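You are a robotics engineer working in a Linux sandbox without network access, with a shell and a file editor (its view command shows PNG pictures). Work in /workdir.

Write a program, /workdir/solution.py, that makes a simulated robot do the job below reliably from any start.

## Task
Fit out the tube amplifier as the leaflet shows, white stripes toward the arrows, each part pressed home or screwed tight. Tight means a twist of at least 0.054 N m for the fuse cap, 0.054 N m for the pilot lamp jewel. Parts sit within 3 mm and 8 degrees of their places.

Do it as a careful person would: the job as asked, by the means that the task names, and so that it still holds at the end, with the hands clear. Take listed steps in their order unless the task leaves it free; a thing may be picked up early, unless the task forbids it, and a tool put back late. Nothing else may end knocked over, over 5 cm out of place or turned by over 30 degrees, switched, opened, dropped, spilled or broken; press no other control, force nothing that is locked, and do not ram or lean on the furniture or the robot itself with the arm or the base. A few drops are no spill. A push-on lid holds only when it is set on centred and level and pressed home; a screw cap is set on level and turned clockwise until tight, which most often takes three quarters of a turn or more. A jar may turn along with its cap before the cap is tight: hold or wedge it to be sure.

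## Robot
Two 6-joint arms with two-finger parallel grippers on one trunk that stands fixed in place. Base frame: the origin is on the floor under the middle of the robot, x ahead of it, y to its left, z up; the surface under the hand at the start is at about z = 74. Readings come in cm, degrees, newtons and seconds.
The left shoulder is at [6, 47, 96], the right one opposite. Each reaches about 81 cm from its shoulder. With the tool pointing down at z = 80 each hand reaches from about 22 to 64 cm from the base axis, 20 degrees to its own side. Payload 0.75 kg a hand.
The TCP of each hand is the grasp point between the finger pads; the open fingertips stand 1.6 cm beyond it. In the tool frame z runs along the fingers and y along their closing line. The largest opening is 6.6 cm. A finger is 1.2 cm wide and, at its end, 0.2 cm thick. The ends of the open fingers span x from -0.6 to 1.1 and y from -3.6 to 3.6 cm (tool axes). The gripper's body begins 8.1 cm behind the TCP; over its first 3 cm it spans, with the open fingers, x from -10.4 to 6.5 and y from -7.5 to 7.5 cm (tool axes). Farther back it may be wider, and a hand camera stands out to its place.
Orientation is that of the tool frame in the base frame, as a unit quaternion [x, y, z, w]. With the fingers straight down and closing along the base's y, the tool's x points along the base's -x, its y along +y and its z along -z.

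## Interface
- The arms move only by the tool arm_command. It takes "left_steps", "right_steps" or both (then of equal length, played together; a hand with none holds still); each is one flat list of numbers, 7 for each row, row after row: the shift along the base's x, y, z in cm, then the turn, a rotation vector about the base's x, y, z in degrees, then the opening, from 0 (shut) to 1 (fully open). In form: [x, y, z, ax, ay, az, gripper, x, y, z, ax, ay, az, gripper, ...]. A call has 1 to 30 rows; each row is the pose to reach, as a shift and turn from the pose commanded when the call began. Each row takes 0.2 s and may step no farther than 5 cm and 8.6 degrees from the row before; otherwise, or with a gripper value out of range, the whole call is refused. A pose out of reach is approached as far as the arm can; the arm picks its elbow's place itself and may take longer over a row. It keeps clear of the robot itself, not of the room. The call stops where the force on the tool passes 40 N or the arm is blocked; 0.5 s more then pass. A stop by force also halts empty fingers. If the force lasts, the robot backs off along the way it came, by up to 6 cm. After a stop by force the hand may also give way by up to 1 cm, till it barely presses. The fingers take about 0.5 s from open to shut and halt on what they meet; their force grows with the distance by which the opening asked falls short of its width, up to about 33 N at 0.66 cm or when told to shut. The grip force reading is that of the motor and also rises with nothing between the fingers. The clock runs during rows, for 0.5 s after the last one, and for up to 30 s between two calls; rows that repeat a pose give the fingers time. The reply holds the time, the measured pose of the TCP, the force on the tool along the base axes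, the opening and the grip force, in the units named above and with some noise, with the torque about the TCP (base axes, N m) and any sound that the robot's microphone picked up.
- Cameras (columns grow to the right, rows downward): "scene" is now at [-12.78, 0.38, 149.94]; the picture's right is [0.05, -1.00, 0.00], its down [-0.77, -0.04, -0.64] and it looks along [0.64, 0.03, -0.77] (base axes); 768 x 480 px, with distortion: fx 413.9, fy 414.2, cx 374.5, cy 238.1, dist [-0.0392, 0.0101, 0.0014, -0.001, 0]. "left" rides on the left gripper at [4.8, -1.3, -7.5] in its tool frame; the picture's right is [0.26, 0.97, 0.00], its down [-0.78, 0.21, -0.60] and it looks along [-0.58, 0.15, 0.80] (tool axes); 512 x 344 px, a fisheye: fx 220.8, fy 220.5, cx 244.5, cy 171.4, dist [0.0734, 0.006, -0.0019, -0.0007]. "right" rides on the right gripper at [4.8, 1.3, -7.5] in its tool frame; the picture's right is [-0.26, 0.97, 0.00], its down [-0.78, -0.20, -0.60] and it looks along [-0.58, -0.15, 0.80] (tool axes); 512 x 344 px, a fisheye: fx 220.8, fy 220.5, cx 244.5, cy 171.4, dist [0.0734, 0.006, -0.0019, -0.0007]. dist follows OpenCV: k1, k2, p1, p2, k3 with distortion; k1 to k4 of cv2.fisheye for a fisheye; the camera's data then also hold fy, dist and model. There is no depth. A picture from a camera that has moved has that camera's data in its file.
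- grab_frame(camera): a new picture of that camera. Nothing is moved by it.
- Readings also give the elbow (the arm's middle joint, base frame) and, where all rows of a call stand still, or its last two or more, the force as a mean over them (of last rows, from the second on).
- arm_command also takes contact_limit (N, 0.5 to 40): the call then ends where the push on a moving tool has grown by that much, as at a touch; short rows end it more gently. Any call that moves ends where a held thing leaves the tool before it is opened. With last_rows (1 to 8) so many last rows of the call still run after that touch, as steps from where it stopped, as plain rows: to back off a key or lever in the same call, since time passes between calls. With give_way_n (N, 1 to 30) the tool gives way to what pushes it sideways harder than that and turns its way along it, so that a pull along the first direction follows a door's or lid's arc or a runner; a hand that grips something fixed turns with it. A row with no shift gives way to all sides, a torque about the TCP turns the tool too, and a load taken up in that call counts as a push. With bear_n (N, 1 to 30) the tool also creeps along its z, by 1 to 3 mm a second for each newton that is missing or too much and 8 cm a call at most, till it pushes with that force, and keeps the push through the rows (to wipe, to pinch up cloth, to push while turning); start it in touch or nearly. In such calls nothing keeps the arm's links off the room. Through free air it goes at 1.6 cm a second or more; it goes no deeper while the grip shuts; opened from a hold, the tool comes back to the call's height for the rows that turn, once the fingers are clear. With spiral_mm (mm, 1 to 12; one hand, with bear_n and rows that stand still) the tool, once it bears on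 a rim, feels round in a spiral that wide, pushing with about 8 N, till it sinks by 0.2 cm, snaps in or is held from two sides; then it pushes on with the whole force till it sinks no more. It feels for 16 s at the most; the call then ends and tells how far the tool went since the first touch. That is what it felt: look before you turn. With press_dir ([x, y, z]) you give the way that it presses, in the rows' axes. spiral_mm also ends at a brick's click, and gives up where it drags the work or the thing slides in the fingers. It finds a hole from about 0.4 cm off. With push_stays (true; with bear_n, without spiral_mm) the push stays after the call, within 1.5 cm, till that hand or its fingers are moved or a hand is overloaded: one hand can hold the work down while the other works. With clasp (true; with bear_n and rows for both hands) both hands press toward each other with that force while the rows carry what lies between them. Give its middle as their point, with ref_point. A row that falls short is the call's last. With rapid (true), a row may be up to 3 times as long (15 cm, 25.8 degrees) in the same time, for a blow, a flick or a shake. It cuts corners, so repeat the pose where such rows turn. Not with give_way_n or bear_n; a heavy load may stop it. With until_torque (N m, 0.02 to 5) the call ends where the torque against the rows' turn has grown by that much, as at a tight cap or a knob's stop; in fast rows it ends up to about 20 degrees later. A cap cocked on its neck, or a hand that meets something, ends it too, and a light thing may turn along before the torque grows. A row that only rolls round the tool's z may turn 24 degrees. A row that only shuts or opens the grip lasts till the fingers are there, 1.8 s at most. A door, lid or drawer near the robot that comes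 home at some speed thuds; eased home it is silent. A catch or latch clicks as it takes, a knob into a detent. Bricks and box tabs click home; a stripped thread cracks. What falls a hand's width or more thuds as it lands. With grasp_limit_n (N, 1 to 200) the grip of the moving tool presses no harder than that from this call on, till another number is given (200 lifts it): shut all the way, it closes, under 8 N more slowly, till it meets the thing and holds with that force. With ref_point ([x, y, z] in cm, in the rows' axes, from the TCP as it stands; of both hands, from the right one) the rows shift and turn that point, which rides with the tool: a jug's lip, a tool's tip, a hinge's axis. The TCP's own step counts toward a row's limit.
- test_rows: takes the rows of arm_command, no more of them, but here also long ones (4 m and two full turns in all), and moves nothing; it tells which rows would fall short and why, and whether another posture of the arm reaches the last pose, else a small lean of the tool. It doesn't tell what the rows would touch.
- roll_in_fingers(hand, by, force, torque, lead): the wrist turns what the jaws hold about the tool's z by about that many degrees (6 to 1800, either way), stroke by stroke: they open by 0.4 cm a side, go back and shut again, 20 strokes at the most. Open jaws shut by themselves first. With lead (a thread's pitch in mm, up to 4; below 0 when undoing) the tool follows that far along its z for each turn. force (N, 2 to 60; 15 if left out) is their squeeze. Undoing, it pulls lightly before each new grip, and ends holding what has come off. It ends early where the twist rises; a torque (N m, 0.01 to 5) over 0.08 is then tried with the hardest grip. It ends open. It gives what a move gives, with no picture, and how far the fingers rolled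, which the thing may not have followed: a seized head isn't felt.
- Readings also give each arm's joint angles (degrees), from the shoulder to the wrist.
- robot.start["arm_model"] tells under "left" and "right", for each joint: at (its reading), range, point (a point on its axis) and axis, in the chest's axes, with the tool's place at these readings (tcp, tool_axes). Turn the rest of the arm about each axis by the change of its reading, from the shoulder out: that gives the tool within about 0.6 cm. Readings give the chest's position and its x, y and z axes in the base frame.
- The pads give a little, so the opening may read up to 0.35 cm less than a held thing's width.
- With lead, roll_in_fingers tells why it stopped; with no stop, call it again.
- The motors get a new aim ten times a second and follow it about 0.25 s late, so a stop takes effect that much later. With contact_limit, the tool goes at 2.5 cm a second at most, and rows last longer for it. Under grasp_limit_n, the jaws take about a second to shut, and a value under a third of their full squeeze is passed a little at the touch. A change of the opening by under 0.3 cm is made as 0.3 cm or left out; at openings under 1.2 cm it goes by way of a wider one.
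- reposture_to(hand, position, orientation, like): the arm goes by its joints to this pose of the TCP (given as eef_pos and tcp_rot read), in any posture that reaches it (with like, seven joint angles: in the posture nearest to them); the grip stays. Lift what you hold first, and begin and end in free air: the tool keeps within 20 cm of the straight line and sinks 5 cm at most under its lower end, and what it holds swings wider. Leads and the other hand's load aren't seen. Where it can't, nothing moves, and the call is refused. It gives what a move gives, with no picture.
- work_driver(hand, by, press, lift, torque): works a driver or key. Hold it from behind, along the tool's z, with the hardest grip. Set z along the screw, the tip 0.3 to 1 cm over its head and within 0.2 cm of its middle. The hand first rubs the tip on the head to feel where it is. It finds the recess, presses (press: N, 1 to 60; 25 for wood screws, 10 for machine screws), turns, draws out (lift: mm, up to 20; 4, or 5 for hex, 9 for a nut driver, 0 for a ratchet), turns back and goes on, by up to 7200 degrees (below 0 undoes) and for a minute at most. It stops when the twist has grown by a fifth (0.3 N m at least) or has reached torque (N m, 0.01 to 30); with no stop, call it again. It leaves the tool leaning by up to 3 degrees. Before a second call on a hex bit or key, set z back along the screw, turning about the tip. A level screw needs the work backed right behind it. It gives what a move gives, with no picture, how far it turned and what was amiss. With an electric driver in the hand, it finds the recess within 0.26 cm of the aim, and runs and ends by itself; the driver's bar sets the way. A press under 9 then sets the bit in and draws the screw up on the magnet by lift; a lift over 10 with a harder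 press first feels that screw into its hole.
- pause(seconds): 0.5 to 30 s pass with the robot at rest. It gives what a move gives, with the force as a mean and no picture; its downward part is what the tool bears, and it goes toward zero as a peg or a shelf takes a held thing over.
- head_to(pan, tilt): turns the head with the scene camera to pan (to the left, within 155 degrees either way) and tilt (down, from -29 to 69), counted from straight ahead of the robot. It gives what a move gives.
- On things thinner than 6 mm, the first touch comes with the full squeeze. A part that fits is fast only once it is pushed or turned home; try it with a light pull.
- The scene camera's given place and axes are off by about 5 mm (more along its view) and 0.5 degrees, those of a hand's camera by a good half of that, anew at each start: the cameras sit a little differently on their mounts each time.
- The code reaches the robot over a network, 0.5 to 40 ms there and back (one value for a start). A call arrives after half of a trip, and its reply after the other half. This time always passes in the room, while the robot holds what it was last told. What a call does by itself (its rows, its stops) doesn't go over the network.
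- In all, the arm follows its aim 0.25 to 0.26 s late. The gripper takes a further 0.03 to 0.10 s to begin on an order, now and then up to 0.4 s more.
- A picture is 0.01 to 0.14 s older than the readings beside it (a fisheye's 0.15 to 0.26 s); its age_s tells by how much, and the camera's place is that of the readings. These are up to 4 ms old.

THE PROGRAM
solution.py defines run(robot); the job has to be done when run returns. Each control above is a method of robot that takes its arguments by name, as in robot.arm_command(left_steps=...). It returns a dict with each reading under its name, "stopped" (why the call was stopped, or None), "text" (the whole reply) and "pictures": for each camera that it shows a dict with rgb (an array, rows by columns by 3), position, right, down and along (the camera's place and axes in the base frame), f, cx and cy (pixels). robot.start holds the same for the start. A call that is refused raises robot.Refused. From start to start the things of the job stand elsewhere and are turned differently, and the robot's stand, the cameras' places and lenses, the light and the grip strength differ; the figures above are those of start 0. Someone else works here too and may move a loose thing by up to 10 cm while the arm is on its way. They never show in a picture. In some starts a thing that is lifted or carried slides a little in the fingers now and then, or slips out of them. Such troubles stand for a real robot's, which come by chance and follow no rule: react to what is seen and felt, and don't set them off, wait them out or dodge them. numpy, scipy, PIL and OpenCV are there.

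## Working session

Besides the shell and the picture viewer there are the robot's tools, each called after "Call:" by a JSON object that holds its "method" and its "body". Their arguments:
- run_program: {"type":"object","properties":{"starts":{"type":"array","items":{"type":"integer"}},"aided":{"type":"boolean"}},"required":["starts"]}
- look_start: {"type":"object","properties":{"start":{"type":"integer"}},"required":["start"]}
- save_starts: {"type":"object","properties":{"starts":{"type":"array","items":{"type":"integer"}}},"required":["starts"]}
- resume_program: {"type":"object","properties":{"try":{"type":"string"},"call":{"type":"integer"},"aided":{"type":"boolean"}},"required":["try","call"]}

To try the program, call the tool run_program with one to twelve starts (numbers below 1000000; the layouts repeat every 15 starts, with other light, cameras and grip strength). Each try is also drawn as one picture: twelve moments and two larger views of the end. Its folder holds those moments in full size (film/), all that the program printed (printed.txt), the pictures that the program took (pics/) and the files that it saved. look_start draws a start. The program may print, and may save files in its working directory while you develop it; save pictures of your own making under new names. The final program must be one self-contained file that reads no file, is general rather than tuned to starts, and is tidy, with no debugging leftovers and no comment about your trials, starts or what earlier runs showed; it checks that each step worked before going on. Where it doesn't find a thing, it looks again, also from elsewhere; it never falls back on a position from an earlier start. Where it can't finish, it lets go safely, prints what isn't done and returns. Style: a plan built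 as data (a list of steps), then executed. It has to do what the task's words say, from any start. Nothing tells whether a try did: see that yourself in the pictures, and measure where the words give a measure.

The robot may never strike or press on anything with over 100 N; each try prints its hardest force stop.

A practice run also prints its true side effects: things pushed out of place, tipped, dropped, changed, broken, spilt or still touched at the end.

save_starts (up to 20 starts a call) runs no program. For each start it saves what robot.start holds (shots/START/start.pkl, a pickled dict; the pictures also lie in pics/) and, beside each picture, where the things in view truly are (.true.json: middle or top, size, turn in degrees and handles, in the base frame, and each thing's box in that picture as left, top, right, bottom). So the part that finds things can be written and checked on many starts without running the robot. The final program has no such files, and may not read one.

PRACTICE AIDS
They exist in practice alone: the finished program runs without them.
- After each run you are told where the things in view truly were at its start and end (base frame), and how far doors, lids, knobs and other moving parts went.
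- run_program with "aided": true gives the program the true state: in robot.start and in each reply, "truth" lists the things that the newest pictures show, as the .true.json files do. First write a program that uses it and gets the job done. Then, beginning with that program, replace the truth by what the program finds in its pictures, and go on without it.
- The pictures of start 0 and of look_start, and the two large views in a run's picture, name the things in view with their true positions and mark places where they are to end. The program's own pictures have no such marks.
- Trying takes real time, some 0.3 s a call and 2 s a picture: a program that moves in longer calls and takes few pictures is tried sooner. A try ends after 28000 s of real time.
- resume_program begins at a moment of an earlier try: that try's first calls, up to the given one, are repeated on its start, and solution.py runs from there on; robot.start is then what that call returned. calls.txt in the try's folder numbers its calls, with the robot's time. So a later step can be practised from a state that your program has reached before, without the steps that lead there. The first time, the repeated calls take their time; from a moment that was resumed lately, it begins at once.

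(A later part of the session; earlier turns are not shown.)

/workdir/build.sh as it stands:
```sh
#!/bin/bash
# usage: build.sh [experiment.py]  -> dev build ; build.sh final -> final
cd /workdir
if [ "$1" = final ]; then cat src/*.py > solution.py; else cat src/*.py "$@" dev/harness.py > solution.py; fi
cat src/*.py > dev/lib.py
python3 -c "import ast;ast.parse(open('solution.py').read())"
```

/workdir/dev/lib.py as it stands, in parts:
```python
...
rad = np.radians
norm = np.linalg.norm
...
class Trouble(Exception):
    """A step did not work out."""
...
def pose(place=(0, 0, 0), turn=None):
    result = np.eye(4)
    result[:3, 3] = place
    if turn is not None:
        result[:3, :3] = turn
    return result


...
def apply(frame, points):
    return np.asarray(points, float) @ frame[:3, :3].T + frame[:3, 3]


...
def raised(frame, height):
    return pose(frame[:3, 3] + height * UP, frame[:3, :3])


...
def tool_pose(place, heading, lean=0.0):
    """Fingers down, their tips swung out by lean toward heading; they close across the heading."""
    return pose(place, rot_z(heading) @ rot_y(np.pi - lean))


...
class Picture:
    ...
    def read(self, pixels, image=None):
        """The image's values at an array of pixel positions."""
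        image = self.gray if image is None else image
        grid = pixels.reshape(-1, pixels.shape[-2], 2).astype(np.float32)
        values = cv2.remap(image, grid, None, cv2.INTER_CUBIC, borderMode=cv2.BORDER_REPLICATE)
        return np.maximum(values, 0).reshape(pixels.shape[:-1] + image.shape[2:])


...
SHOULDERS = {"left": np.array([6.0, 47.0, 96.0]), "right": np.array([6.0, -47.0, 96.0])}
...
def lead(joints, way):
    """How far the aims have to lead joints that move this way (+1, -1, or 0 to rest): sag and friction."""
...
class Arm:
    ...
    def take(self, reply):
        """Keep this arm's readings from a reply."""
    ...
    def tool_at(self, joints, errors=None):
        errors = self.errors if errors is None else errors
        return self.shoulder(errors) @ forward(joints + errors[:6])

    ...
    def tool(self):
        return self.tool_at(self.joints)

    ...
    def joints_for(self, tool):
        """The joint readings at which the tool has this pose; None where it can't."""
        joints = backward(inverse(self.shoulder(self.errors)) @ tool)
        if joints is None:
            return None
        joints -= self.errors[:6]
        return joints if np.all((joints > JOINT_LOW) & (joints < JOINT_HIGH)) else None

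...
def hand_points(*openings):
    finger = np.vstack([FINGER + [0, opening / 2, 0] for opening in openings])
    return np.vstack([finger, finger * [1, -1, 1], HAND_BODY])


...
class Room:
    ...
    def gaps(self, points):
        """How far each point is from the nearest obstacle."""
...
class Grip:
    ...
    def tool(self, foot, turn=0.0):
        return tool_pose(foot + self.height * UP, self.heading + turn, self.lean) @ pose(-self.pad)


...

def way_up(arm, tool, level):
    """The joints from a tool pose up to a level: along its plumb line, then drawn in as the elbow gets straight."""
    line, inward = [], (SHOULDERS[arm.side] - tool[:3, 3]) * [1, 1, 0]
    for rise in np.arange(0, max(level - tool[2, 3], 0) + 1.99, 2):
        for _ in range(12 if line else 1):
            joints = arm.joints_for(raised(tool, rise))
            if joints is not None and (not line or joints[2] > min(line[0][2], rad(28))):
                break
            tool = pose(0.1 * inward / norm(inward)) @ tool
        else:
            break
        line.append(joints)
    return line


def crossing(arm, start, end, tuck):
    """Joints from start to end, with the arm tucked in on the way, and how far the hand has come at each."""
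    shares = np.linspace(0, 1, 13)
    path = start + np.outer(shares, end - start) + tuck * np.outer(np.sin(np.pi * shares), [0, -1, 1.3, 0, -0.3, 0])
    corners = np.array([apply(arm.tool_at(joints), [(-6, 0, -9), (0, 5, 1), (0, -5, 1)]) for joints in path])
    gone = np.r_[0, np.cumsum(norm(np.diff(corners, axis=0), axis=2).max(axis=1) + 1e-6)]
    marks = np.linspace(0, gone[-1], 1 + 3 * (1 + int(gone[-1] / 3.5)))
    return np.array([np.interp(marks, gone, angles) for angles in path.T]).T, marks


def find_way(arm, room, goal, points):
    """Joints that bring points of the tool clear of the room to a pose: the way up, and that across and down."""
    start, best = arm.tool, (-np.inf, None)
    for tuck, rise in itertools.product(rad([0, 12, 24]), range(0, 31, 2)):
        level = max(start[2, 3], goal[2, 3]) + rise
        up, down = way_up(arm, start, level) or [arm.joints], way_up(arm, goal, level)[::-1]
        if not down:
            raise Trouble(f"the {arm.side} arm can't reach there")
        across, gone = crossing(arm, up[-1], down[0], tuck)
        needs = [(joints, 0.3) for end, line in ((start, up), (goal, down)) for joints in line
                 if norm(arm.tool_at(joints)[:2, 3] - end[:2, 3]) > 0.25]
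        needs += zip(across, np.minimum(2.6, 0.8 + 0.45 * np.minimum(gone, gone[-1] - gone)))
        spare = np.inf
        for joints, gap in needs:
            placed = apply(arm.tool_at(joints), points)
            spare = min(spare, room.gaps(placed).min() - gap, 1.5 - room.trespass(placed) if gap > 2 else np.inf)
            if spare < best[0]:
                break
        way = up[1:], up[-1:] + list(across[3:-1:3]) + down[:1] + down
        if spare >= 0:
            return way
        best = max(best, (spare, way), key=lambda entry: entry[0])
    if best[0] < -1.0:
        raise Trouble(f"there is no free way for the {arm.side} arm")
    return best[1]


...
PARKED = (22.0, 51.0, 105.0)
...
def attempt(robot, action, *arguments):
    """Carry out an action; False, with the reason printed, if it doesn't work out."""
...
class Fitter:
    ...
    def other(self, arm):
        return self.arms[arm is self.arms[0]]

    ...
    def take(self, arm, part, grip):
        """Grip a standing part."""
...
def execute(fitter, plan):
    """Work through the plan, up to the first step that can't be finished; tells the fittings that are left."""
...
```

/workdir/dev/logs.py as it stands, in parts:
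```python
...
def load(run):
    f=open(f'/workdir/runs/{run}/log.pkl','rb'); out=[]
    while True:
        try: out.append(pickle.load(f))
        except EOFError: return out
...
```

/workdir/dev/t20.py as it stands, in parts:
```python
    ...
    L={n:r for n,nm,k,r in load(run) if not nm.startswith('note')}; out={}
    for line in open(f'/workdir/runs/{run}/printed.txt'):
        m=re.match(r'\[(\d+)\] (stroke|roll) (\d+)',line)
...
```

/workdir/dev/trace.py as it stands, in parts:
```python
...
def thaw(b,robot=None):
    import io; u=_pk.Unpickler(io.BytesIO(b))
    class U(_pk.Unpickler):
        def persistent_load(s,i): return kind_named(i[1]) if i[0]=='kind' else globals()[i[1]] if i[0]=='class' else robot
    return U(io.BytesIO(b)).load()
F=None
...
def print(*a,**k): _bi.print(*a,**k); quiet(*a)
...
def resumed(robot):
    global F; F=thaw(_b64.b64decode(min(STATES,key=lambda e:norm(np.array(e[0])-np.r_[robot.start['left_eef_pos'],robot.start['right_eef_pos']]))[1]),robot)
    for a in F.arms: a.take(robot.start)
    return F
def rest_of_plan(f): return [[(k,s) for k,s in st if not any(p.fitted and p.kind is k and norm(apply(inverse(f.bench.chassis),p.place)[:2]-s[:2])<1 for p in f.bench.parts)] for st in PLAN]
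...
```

```bash
cd /workdir; ls runs/064_start175; grep -l "no free way" runs/*/printed.txt; cat dev/dry.py; grep -n "snap" dev/t6*.py dev/t5*.py | head
```

```text
calls.txt
film
film.png
pics
printed.txt
reply.pkl
solution.py
runs/022_start45/printed.txt
runs/038_start104/printed.txt
runs/038_start95/printed.txt
runs/057_start149/printed.txt
runs/062_start175/printed.txt
"""kinematic dry run on made-up layouts: dry.py first last"""
import os; os.environ['OMP_NUM_THREADS']=os.environ['OPENBLAS_NUM_THREADS']='1'
from logs import *
import lib,sys,time
exec(open('/workdir/dev/trace.py').read().split('F=None')[0])
LAY=pickle.load(open('/workdir/dev/layouts.pkl','rb'))
NOTE=[]
def send(s,aims,rest=0,grip=None,**k):
    if grip is not None: s.grip=grip; s.opening=grip
    return True
def follow(s,path,rest=2,grip=None,**k):
    if len(path): s.joints=path[-1]
    return send(s,[],0,grip)
def settle(s,tool,*a,**k):
    j=s.joints_for(tool)
    if j is None: NOTE.append('UNREACH')
    else: s.joints=j
    return 0.0
Arm.send=send; Arm.follow=follow; Arm.settle=settle; Arm.lower=settle; Arm.relax=lambda s:True; Arm.look=lambda s:None
Arm.press=lambda s,*a,**k:s.sounds.append('snap'); Bench.locate=lambda *a,**k:True
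def close_on(arm,frame,grip):
    arm.opening=grip.width; arm.grip=0; return inverse(arm.tool)@frame
Fitter.close_on=staticmethod(close_on); Fitter.view_load=lambda s,a:s.bench.chassis
Fitter.see_in_seat=lambda s,a,p,seat:(s.bench.chassis@seat,s.bench.chassis@seat,True)
Fitter.stripe_miss=lambda *a:0.0
Fitter.survey=lambda s:[s.park(a) for a in s.arms]
def inspect(self,arm,part):
    if part.viewed: return
    room,(radius,low,high)=self.bench.room(),part.kind.stripe
    face=yaw_of(part.frame)+np.pi/2
    for h in sorted(STRIPE_HEADINGS,key=lambda h:abs(wrap(h-face))):
        t=vantage(arm,room,part.place+rot_z(h)@[-radius-0.1,0,(low+high)/2],h,(12,14,16,18,21),(42,52,32,62))
        if t is not None: break
    else: NOTE.append('NOVIEW'); t=None
    if t is not None:
        self.travel(arm,t,FULL_OPENING)
        if abs(wrap(h-face))>rad(35): NOTE.append('%s view %.0f'%(part.kind.name[:3],np.degrees(wrap(h-face))))
    part.viewed=[0]; part.odds=np.zeros(360); part.odds[0]=12
Fitter.inspect=inspect
def screw(self,arm,seat):
    load=self.loads[arm]; load.grip.heading=yaw_of(arm.tool)+np.pi
    grip,foot,room=load.grip,seat[:3,3]-0.5*load.part.kind.short*UP,self.bench.room(load.part)
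    first,last=(stroke_end(arm,room,grip,foot,way) for way in (1,-1)); NOTE.append('%s stroke %.0f lean %.0f'%(load.part.kind.name[:3],np.degrees(first-last),np.degrees(grip.lean))); return True
Fitter.screw_down=screw
_ch=Fitter.choose
def choose(s,kind,seat):
    a,m=_ch(s,kind,seat)
    if len(kind.grips)>1 and m.grip.height>min(kind.grips): NOTE.append(kind.name[:3]+' high')
    if m.in_place or (m.cost>5 and kind.fastening!='screw'): NOTE.append('%s%s cost %.0f lean %.0f'%(kind.name[:3],' TWIST'*m.in_place,m.cost,np.degrees(m.grip.lean)))
    return a,m
Fitter.choose=choose
_fw=lib.find_way
def fw(arm,room,goal,points):
    up,on=_fw(arm,room,goal,points)
    g=min(room.gaps(apply(arm.tool_at(j),points)).min() for j in up+on)
    if g<0.15: NOTE.append('gap %.1f'%g)
    return up,on
lib.find_way=fw
def edge(frame,half,p): return outside(*(abs(apply(inverse(frame),p)[:2])-half))
def outline(f,h): return [apply(f,[x*h[0],y*h[1],0]) for x in np.linspace(-1,1,9) for y in np.linspace(-1,1,9)]
def layout(seed):
    r=np.random.default_rng(seed); U=r.uniform; F=thaw(LAY[seed%15],NS(Refused=ZeroDivisionError)); b=F.bench
    while True:
        y=U(-5,11); b.chassis=pose([U(45,59),y,PLATE_Z],rot_z(rad(U(-104,-76))))
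        fr=[pose([U(51,64),y+U(29,38),0],rot_z(rad(U(-126,-54)))),pose([U(55,68.5),y+U(-37,-29),0],rot_z(rad(U(-118,-62))))]
        if all(min(edge(b.chassis,CHASSIS_HALF,p) for p in outline(f,R[0]))>2 for f,R in zip(fr,RACKS)): break
    b.racks={i:(f,RACKS[i][0]) for i,f in enumerate(fr)}; b.parts=[]
    for i,offs in enumerate([[20,-35,0,55,-20,40,10],[30,-25,-50,0]]):
        for (kind,place),o in zip(RACKS[i][1],offs): b.parts.append(Part(kind,pose(apply(fr[i],[*place,kind.stand]),rot_z(yaw_of(fr[i])+rad(o))),i))
    for kind,(xs,ys) in {SHIELD:((27,53),(10,36)),KNOB:((27,55),(-43,-10)),FUSE_CAP:((37,52),(-32,-15)),JEWEL:((26,47),(30,46))}.items():
        for _ in range(LOOSE_PARTS[kind]):
            while True:
                p=np.array([U(*xs),y+U(*ys),TABLE_Z])
                if all(norm(p[:2]-q.place[:2])>4.2 for q in b.parts) and all(edge(f,h,p)>3 for f,h in [(b.chassis,CHASSIS_HALF),*b.racks.values()]): break
            b.parts.append(Part(kind,pose(p)))
    b.mark_bounds(); return F
if __name__=='__main__':
  for seed in range(int(sys.argv[1]),int(sys.argv[2])) if len(sys.argv)==3 else map(int,sys.argv[2:]):
    F=layout(seed); b=F.bench; NOTE.clear(); t=time.time(); left=[]
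    lib.print=lambda *a:NOTE.append('!'+a[0])
    for st in PLAN: left+=execute(F,[st])
    print(seed,'FAIL'*bool(left),'c',b.chassis[:2,3].round(),'%.0f'%np.degrees(yaw_of(b.chassis)),*['r %s %.0f'%(f[:2,3].round(),np.degrees(yaw_of(f))) for f,h in b.racks.values()],list(dict.fromkeys(NOTE)),'%.0fs'%(time.time()-t),flush=True)
dev/t63.py:12:        Fi=thaw([x for m,x in R.notes('snap') if m<n][-1][1]); C=Fi.bench.chassis
dev/t64.py:5:sn=[(n,x) for n,x in R.notes('snap') if x[0][0]=='recover']
dev/t66.py:9:    log=load(best[l]); F=thaw([r for n,nm,k,r in log if nm=='note:snap'][0][1]); b=F.bench
```

```bash
cd /workdir; cat > dev/t67.py <<'E'
from logs import *
import lib
exec(open('/workdir/dev/trace.py').read().split('F=None')[0])
def case175():
    log=load('063_start175'); F=thaw([r for n,nm,k,r in log if nm=='note:snap' and n==678][0][1],NS(Refused=ZeroDivisionError))
    rep=pickle.load(open('/workdir/runs/064_start175/reply.pkl','rb'))
    for a in F.arms: a.take(rep)
    return F
def try_park(F,tag):
    for a in F.arms:
        goal=tool_pose(np.multiply(PARKED,[1,a.sign,1]),0)
        if norm(a.tool[:3,3]-goal[:3,3])<5: continue
        room=F.bench.room(None,F.other(a)); pts=hand_points(a.opening)
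        try:
            up,on=find_way(a,room,goal,pts); g=[room.gaps(apply(a.tool_at(j),pts)).min() for j in [a.joints]+up+on]; res='ok gaps %s'%np.round(g[:8],1)
        except Trouble as t: res=str(t)+' gap now %.1f'%room.gaps(apply(a.tool,pts)).min()
        print(tag,a.side,np.degrees(a.joints).round(1),'in limits',a.joints_for(a.tool) is not None,res)
if __name__=='__main__':
    try_park(case175(),'175')
    for run in ('038_start104','038_start95','057_start149'):
        print(run,open(f'/workdir/runs/{run}/printed.txt').read()[:400])
        try: log=load(run)
        except Exception as e: print(e); continue
        for n,nm,k,r in log:
            if nm=='note:snap' and r[0][0]=='recover':
                try: try_park(thaw(r[1]),'%s %d'%(run,n))
                except Exception as e: print(n,repr(e))
E
cd dev; python3 t67.py
```

```text
175 right [ 45.1  68.8  13.3 -19.1  91.   67.4] in limits False there is no free way for the right arm gap now 0.5
038_start104 fit: there is no free way for the right arm
fit: there is no free way for the right arm
fit: there is no free way for the right arm
fit: there is no free way for the right arm
recover: there is no free way for the right arm
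recover: there is no free way for the right arm
park: there is no free way for the right arm
Not done: the capacitor at 12.2, -4.4 cm from the middle of the chassis.
real time 
038_start104 96 right [  7.8  52.3  45.3 -10.   74.5  65.4] in limits True ok gaps [ 0.7  2.7  3.6  4.7 18.9 20.9 22.9 24.9]
038_start104 134 right [ 10.4  56.4  38.4 -17.1  80.9  86. ] in limits True ok gaps [ 0.6  2.6  4.2  5.1 18.8 20.8 22.8 24.8]
038_start104 173 right [ 5.6 54.9 39.2 -3.3 80.1 49.9] in limits True ok gaps [ 0.9  2.5  3.4  4.5 19.1 21.1 23.1 25.1]
038_start104 212 right [ 4.2 60.  32.9  0.6 84.3 77.8] in limits True ok gaps [-0.1  1.   3.   3.9  5.  19.2 21.2 23.2]
038_start104 228 right [ 4.4 64.1 24.6  0.3 90.8 77.9] in limits True ok gaps [ 0.4  1.   3.   3.8  4.9 19.2 21.2 23.2]
038_start95 fit: there is no free way for the right arm
All parts are fitted.
real time 259, cpu 14, calls 178

038_start95 105 right [  9.9  55.   40.1 -11.6  80.9  63.4] in limits True ok gaps [ 0.7  2.7  3.6  4.7 18.9 20.9 22.9 24.9]
057_start149 power tube  ASKEW? True 9.9 TRUE d [-0.03 -0.1   0.  ] yaw 13 tilt 0
 pull False rose 0.0 []
fit: the power tube sits with its stripe askew
recover: there is no free way for the left arm
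recover: there is no free way for the left arm
fit: there is no free way for the left arm
recover: there is no free way for the left arm
recover: there is no free way for the left arm
fit: there is no free way for
057_start149 141 left [-51.2  66.   21.2  25.4  52.4 -40.6] in limits False there is no free way for the left arm gap now 0.4
057_start149 141 left [-51.2  66.   21.2  25.4  52.4 -40.6] in limits False there is no free way for the left arm gap now 0.4
057_start149 141 left [-51.2  66.   21.2  25.4  52.4 -40.6] in limits False there is no free way for the left arm gap now 0.4
057_start149 141 left [-51.2  66.   21.2  25.4  52.4 -40.6] in limits False there is no free way for the left arm gap now 0.4
057_start149 141 left [-51.2  66.   21.2  25.4  52.4 -40.6] in limits False there is no free way for the left arm gap now 0.4
057_start149 141 left [-51.2  66.   21.2  25.4  52.4 -40.6] in limits False there is no free way for the left arm gap now 0.4
```

```bash
cd /workdir; python3 - <<'E'
p='src/60_planning.py'; s=open(p).read()
old=s[s.index('def way_up('):s.index('def crossing(')]
new='''def way_up(arm, joints, level):
    """The joints from a posture up to a level: along the tool's plumb line, drawn in as the elbow gets straight."""
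    line, tool = [joints], arm.tool_at(joints)
    inward = (SHOULDERS[arm.side] - tool[:3, 3]) * [1, 1, 0]
    for rise in np.arange(2, level - tool[2, 3] + 1.99, 2):
        for _ in range(12):
            joints = arm.joints_for(raised(tool, rise))
            if joints is not None and joints[2] > min(line[0][2], rad(28)):
                break
            tool = pose(0.1 * inward / norm(inward)) @ tool
        else:
            break
        line.append(joints)
    return line


'''
s=s.replace(old,new)
old='''    start, best = arm.tool, (-np.inf, None)
    for tuck, rise in itertools.product(rad([0, 12, 24]), range(0, 31, 2)):
        level = max(start[2, 3], goal[2, 3]) + rise
        up, down = way_up(arm, start, level) or [arm.joints], way_up(arm, goal, level)[::-1]
        if not down:
            raise Trouble(f"the {arm.side} arm can't reach there")
'''
new='''    start, posture, best = arm.tool, arm.joints_for(goal), (-np.inf, None)
    if posture is None:
        raise Trouble(f"the {arm.side} arm can't reach there")
    for tuck, rise in itertools.product(rad([0, 12, 24]), range(0, 31, 2)):
        level = max(start[2, 3], goal[2, 3]) + rise
        up, down = way_up(arm, arm.joints, level), way_up(arm, posture, level)[::-1]
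'''
assert old in s; s=s.replace(old,new); open(p,'w').write(s)
E
grep -n "way_up" src/*.py; cat src/*.py > dev/lib.py; cd dev; python3 t67.py | grep -E "^(175|0[0-9]+_start[0-9]+ [0-9])" | uniq; nproc; (for i in 0 1 2 3; do python3 dry.py $((i*4)) $((i*4+4)) > /tmp/dry$i.txt 2>&1 & done; wait); cat /tmp/dry?.txt | cut -c1-260
```

```text
src/60_planning.py:129:def way_up(arm, joints, level):
src/60_planning.py:162:        up, down = way_up(arm, arm.joints, level), way_up(arm, posture, level)[::-1]
175 right [ 45.1  68.8  13.3 -19.1  91.   67.4] in limits False ok gaps [ 0.5  1.6  2.5  3.7  4.9  5.9  7.3 25.2]
038_start104 96 right [  7.8  52.3  45.3 -10.   74.5  65.4] in limits True ok gaps [ 0.7  2.7  3.6  4.7 18.9 20.9 22.9 24.9]
038_start104 134 right [ 10.4  56.4  38.4 -17.1  80.9  86. ] in limits True ok gaps [ 0.6  2.6  4.2  5.1 18.8 20.8 22.8 24.8]
038_start104 173 right [ 5.6 54.9 39.2 -3.3 80.1 49.9] in limits True ok gaps [ 0.9  2.5  3.4  4.5 19.1 21.1 23.1 25.1]
038_start104 212 right [ 4.2 60.  32.9  0.6 84.3 77.8] in limits True ok gaps [-0.1  1.   3.   3.9  5.  19.2 21.2 23.2]
038_start104 228 right [ 4.4 64.1 24.6  0.3 90.8 77.9] in limits True ok gaps [ 0.4  1.   3.   3.8  4.9 19.2 21.2 23.2]
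038_start95 105 right [  9.9  55.   40.1 -11.6  80.9  63.4] in limits True ok gaps [ 0.7  2.7  3.6  4.7 18.9 20.9 22.9 24.9]
057_start149 141 left [-51.2  66.   21.2  25.4  52.4 -40.6] in limits False ok gaps [ 0.4  1.2  2.5  4.4 23.5 25.5 27.5 29.5]
2
0  c [49.  5.] -103 r [51. 42.] -60 r [ 63. -26.] -88 ['fus stroke 30 lean 24', 'jew stroke 132 lean 12'] 57s
1  c [58.  3.] -100 r [63. 35.] -96 r [ 66. -31.] -87 ['fus stroke 30 lean 54', 'jew stroke 129 lean 12'] 42s
2  c [49. -1.] -81 r [52. 34.] -74 r [ 58. -37.] -103 ['fus stroke 69 lean 18', 'jew stroke 117 lean 18'] 58s
3  c [50. -3.] -90 r [57. 31.] -73 r [ 68. -38.] -82 ['fus stroke 66 lean 18', 'jew stroke 135 lean 12'] 45s
4  c [52. 10.] -77 r [52. 45.] -99 r [ 66. -26.] -69 ['fus stroke 33 lean 36', 'jew stroke 135 lean 12'] 54s
5  c [54. 11.] -97 r [57. 49.] -61 r [ 66. -23.] -90 ['fus stroke 18 lean 60', 'jew stroke 132 lean 12'] 61s
6  c [50.  4.] -94 r [56. 41.] -80 r [ 64. -31.] -80 ['fus stroke 45 lean 18', 'jew stroke 129 lean 12'] 51s
7  c [58.  5.] -82 r [54. 37.] -63 r [ 55. -25.] -73 ['fus stroke 33 lean 36', 'jew stroke 135 lean 12'] 41s
8  c [59.  0.] -95 r [61. 37.] -98 r [ 61. -34.] -112 ['fus stroke 33 lean 30', 'jew stroke 135 lean 12'] 34s
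9  c [49.  9.] -87 r [61. 44.] -60 r [ 67. -21.] -117 ['fus stroke 36 lean 36', 'jew stroke 129 lean 12'] 60s
10  c [48. 10.] -81 r [53. 44.] -116 r [ 64. -20.] -94 ['fus stroke 36 lean 30', 'jew stroke 129 lean 12'] 59s
11  c [50.  5.] -90 r [60. 36.] -116 r [ 66. -27.] -89 ['fus stroke 42 lean 30', 'jew stroke 135 lean 12'] 48s
12  c [58. -1.] -99 r [53. 31.] -109 r [ 64. -37.] -68 ['pow cost 5 lean 54', 'fus stroke 36 lean 30', 'jew stroke 117 lean 18'] 45s
13  c [49. 11.] -81 r [52. 44.] -67 r [ 61. -22.] -111 ['fus stroke 30 lean 30', 'jew stroke 129 lean 12'] 68s
14  c [50.  8.] -84 r [62. 43.] -87 r [ 65. -23.] -92 ['fus stroke 39 lean 36', 'jew stroke 132 lean 12'] 43s
15  c [56.  6.] -94 r [52. 40.] -115 r [ 65. -28.] -92 ['gap -0.0', 'fus stroke 27 lean 48', 'jew stroke 135 lean 12'] 47s
```

```bash
cd /workdir/dev; python3 - <<'E'
from logs import *
import base64
log=load('063_start175'); b=[r for n,nm,k,r in log if nm=='note:snap' and n==678][0][1]
open('e70.py','w').write('''
STATES=[([0]*6,%r)]
def run(robot):
    f=resumed(robot)
    for a in f.arms:
        a.aim,a.way,a.was_stopped,a.grip=a.joints+lead(a.joints,0),np.zeros(6),True,a.opening
    left=execute(f,rest_of_plan(f))
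    for a in f.arms: attempt(robot,f.park,a)
    print('left',[(k.name,s) for k,s in left])
'''%base64.b64encode(b).decode())
E
cd ..; ./build.sh dev/trace.py dev/e70.py
```

```text
(no output)
```

Call:
{"method": "resume_program", "body": {"try": "062_start175", "call": 832}}

```text
start 175: the program ran to its end; ended at 1841 s after 334 calls; force stops 0; side effects: none; picture: runs/065_start175/film.png
truly, at the start (base frame, cm): amplifier chassis middle [58.1, -2.6, 80.1], turned -84.0 degrees; power tube middle [65.5, 39.3, 80.2], turned -63.0 degrees; power tube middle [66.3, 32.9, 80.2], turned -118.0 degrees; power tube middle [67.1, 26.5, 80.2], turned -83.0 degrees; power tube middle [59.6, 38.5, 80.2], turned -28.0 degrees; rectifier tube middle [63.2, -36.2, 81.0], turned -109.0 degrees; plug-in capacitor middle [62.4, -29.4, 79.2], turned -54.0 degrees; plug-in capacitor middle [63.9, -42.3, 79.2], turned -134.0 degrees; preamp tube middle [60.3, 32.2, 78.3], turned -103.0 degrees; tube shield middle [37.4, 23.9, 77.1], turned -57.0 degrees; control knob middle [32.8, -21.5, 75.0], turned -73.0 degrees; preamp tube middle [61.1, 25.8, 78.3], turned -43.0 degrees; tube shield middle [43.0, 19.9, 77.1], turned -73.0 degrees; control knob middle [46.7, -34.9, 75.0], turned -111.0 degrees; preamp tube middle [55.5, 25.1, 78.3], turned -73.0 degrees; tube shield middle [45.8, 28.5, 77.1], turned -88.0 degrees
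truly, at the end (base frame, cm): amplifier chassis middle [58.1, -2.6, 80.1], turned -84.0 degrees; power tube middle [58.6, 0.4, 85.3], turned -84.0 degrees; power tube middle [58.0, 6.1, 85.3], turned -83.0 degrees; power tube middle [57.4, 11.9, 85.3], turned -83.0 degrees; power tube middle [59.1, -5.4, 85.3], turned -84.0 degrees; rectifier tube middle [59.7, -11.2, 86.0], turned -85.0 degrees; plug-in capacitor middle [54.7, -15.2, 84.3], turned -84.0 degrees; plug-in capacitor middle [60.3, -17.0, 84.3], turned -85.0 degrees; tube shield middle [52.3, 8.5, 82.8], turned 176.0 degrees; control knob middle [50.0, -12.0, 80.9], turned 120.0 degrees; tube shield middle [52.9, 2.7, 82.8], turned 140.0 degrees; control knob middle [49.4, -6.0, 80.9], turned 136.0 degrees; tube shield middle [53.5, -3.1, 82.8], turned 111.0 degrees; control knob middle [50.6, -18.0, 80.9], turned -173.0 degrees; fuse cap middle [54.1, -8.8, 82.1], turned 93.0 degrees; pilot lamp jewel middle [47.4, 11.4, 81.0], turned -147.0 degrees
left []
real time 649, cpu 12, calls 334
```

```bash
cd /workdir; ./build.sh final; md5sum solution.py
```

```text
6d6c2aeb8fe55ddc594dafbe4ffc7df6  solution.py
```

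```bash
cd /workdir; sed -n 1,169p solution.py; awk 'length>120' solution.py | wc -l; grep -nE "open\(|truth|pickle|start[ _]?[0-9]|trial[^ ,:]|debug" solution.py; python3 -m pyflakes solution.py 2>&1 | head
```

```text
"""Fit out the tube amplifier as its leaflet shows.

Lengths are in cm, angles in radians unless a name says otherwise. Poses are 4 x 4 matrices.
"""
import itertools
import re
from copy import copy
from dataclasses import dataclass, field, replace

import cv2
import numpy as np
from scipy.ndimage import gaussian_filter, maximum_filter1d
from scipy.optimize import least_squares
from scipy.spatial import cKDTree
from scipy.spatial.transform import Rotation

rad = np.radians
norm = np.linalg.norm
UP = np.array([0.0, 0.0, 1.0])


class Trouble(Exception):
    """A step did not work out."""


# ---------------------------------------------------------------- geometry

def rot_z(angle):
    c, s = np.cos(angle), np.sin(angle)
    return np.array([[c, -s, 0.0], [s, c, 0.0], [0.0, 0.0, 1.0]])


def rot_y(angle):
    c, s = np.cos(angle), np.sin(angle)
    return np.array([[c, 0.0, s], [0.0, 1.0, 0.0], [-s, 0.0, c]])


def rot_vec(vector):
    return cv2.Rodrigues(np.array(vector, float))[0]


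def vec_of(matrix):
    return Rotation.from_matrix(matrix).as_rotvec()


def pose(place=(0, 0, 0), turn=None):
    result = np.eye(4)
    result[:3, 3] = place
    if turn is not None:
        result[:3, :3] = turn
    return result


def inverse(frame):
    return pose(-frame[:3, :3].T @ frame[:3, 3], frame[:3, :3].T)


def apply(frame, points):
    return np.asarray(points, float) @ frame[:3, :3].T + frame[:3, 3]


def nudged(frame, step):
    """The frame shifted by step[:3] and turned about its own origin by step[3:]."""
    return pose(frame[:3, 3] + step[:3], rot_vec(step[3:]) @ frame[:3, :3])


def difference(frame, origin):
    """The step that nudges origin into frame."""
    return np.r_[frame[:3, 3] - origin[:3, 3], vec_of(frame[:3, :3] @ origin[:3, :3].T)]


def raised(frame, height):
    return pose(frame[:3, 3] + height * UP, frame[:3, :3])


def wrap(angle):
    return (angle + np.pi) % (2 * np.pi) - np.pi


def yaw_of(frame):
    return np.arctan2(frame[1, 0], frame[0, 0])


def tool_pose(place, heading, lean=0.0):
    """Fingers down, their tips swung out by lean toward heading; they close across the heading."""
    return pose(place, rot_z(heading) @ rot_y(np.pi - lean))


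# ---------------------------------------------------------------- pictures

class Picture:
    """A camera's picture, with the best known pose of that camera (x right, y down, z along)."""

    def __init__(self, data):
        self.rgb = np.asarray(data["rgb"], np.float32)
        self.gray = self.rgb.mean(axis=2)
        self.focal = np.array([data["f"], data.get("fy", data["f"])])
        self.centre = np.array([data["cx"], data["cy"]])
        self.dist = np.array(data.get("dist", np.zeros(5)), float)
        self.fisheye = data.get("model") == "fisheye"
        axes = np.array([data["right"], data["down"], data["along"]], float).T
        self.pose = pose(data["position"], Rotation.from_matrix(axes).as_matrix())
        self.hands = []

    def carried_to(self, tool):
        """This picture of a hand's camera, posed as if the hand had taken it with the tool there."""
        picture = copy(self)
        picture.pose, picture.hands = tool @ inverse(self.tool) @ self.pose, [(tool, self.opening)]
        return picture

    def project(self, points, camera=None):
        camera = self.pose if camera is None else camera
        local = (np.asarray(points, float) - camera[:3, 3]) @ camera[:3, :3]
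        k = self.dist
        if self.fisheye:
            radius = np.maximum(np.hypot(local[..., 0], local[..., 1]), 1e-9)
            angle = np.arctan2(radius, local[..., 2])
            a2 = np.minimum(angle * angle, 2.5)
            bent = angle * (1 + a2 * (k[0] + a2 * (k[1] + a2 * (k[2] + a2 * k[3]))))
            return local[..., :2] * (bent / radius)[..., None] * self.focal + self.centre
        depth = np.maximum(local[..., 2], 1e-3)
        x, y = local[..., 0] / depth, local[..., 1] / depth
        r2 = np.minimum(x * x + y * y, 4.0)
        radial = 1 + r2 * (k[0] + r2 * (k[1] + r2 * k[4]))
        bent = np.stack([x * radial + 2 * k[2] * x * y + k[3] * (r2 + 2 * x * x),
                         y * radial + 2 * k[3] * x * y + k[2] * (r2 + 2 * y * y)], -1)
        return bent * self.focal + self.centre

    def inside(self, pixels, margin=2):
        height, width = self.gray.shape
        u, v = pixels[..., 0], pixels[..., 1]
        within = (u > margin) & (u < width - 1 - margin) & (v > margin) & (v < height - 1 - margin)
        if self.fisheye:
            within &= np.hypot(u - width / 2, v - height / 2) < 0.485 * width
        return within

    def ray(self, pixel):
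        """The direction in which a pixel looks."""
        if self.fisheye:
            bent = (np.asarray(pixel) - self.centre) / self.focal
            angles = np.linspace(0, 1.5, 300)
            angle = np.interp(norm(bent), angles * np.polyval([*self.dist[3::-1], 1], angles ** 2), angles)
            return self.pose[:3, :3] @ np.r_[np.sin(angle) * bent / norm(bent), np.cos(angle)]
        flat = cv2.undistortPoints((np.array([[pixel]], float) - self.centre) / self.focal, np.eye(3), self.dist)
        return self.pose[:3, :3] @ np.r_[flat.ravel(), 1] / norm(np.r_[flat.ravel(), 1])

    def point_at(self, pixel, height):
        """The point at this height that a pixel shows."""
        ray = self.ray(pixel)
        return self.pose[:3, 3] + ray * (height - self.pose[2, 3]) / ray[2]

    def read(self, pixels, image=None):
        """The image's values at an array of pixel positions."""
        image = self.gray if image is None else image
        grid = pixels.reshape(-1, pixels.shape[-2], 2).astype(np.float32)
        values = cv2.remap(image, grid, None, cv2.INTER_CUBIC, borderMode=cv2.BORDER_REPLICATE)
        return np.maximum(values, 0).reshape(pixels.shape[:-1] + image.shape[2:])


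def summit(scores):
    """Where a score map peaks, as (column, row) from its middle, and how high; None at its border."""
    row, col = np.unravel_index(np.argmax(scores), scores.shape)
    if not (0 < row < scores.shape[0] - 1 and 0 < col < scores.shape[1] - 1):
        return None, 0.0
    fine = [(a - c) / (2 * (a - 2 * b + c) - 1e-9)
            for a, b, c in (scores[row, col - 1:col + 2], scores[row - 1:row + 2, col])]
    return np.array([col, row]) + fine - (np.array(scores.shape[::-1]) - 1) / 2, scores[row, col]


0
601:    trials, scatter = np.zeros((1, shift.shape[1])), np.eye(shift.shape[1]) * 1.2
607:        trials = np.vstack([trials, trials[random.integers(len(trials), size=2500)]
609:        index = np.clip(np.round((trials @ shift.T - offsets[0]) / EDGE_STEP), 0, len(offsets) - 1).astype(int)
610:        scores = likely[np.arange(len(shift)), index].sum(axis=1) - 0.4 * np.sum(trials ** 2, axis=1)
611:        trials = trials[np.argsort(-scores)[:40]]
614:    return trials[0]
python3.13: No module named pyflakes
```

```bash
cd /workdir; cp solution.py dev/solution_066.py; rm -rf dev/src_066; cp -r src dev/src_066
cat dev/t55.py
```

```text
import sys,glob,os,itertools
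for d in sorted(glob.glob('/workdir/runs/'+sys.argv[1]+'_*')):
    calls=[int(l.split()[0]) for l in open(d+'/calls.txt') if 'grab_frame' in l]
    pics=sorted((int(os.path.basename(f).split('_')[0]),os.path.basename(f).split('_')[1][0]) for f in glob.glob(d+'/pics/*.png'))
    pics=[p for p in pics if p[0]>0]; assert len(pics)==len(calls)
    seq=[(c,s) for c,(n,s) in zip(calls,pics) if s!='s']
    print(os.path.basename(d),[(k,g[0][0],len(g)) for k,g in ((k,list(g)) for k,g in itertools.groupby(seq,key=lambda e:e[1]))][2:])
```

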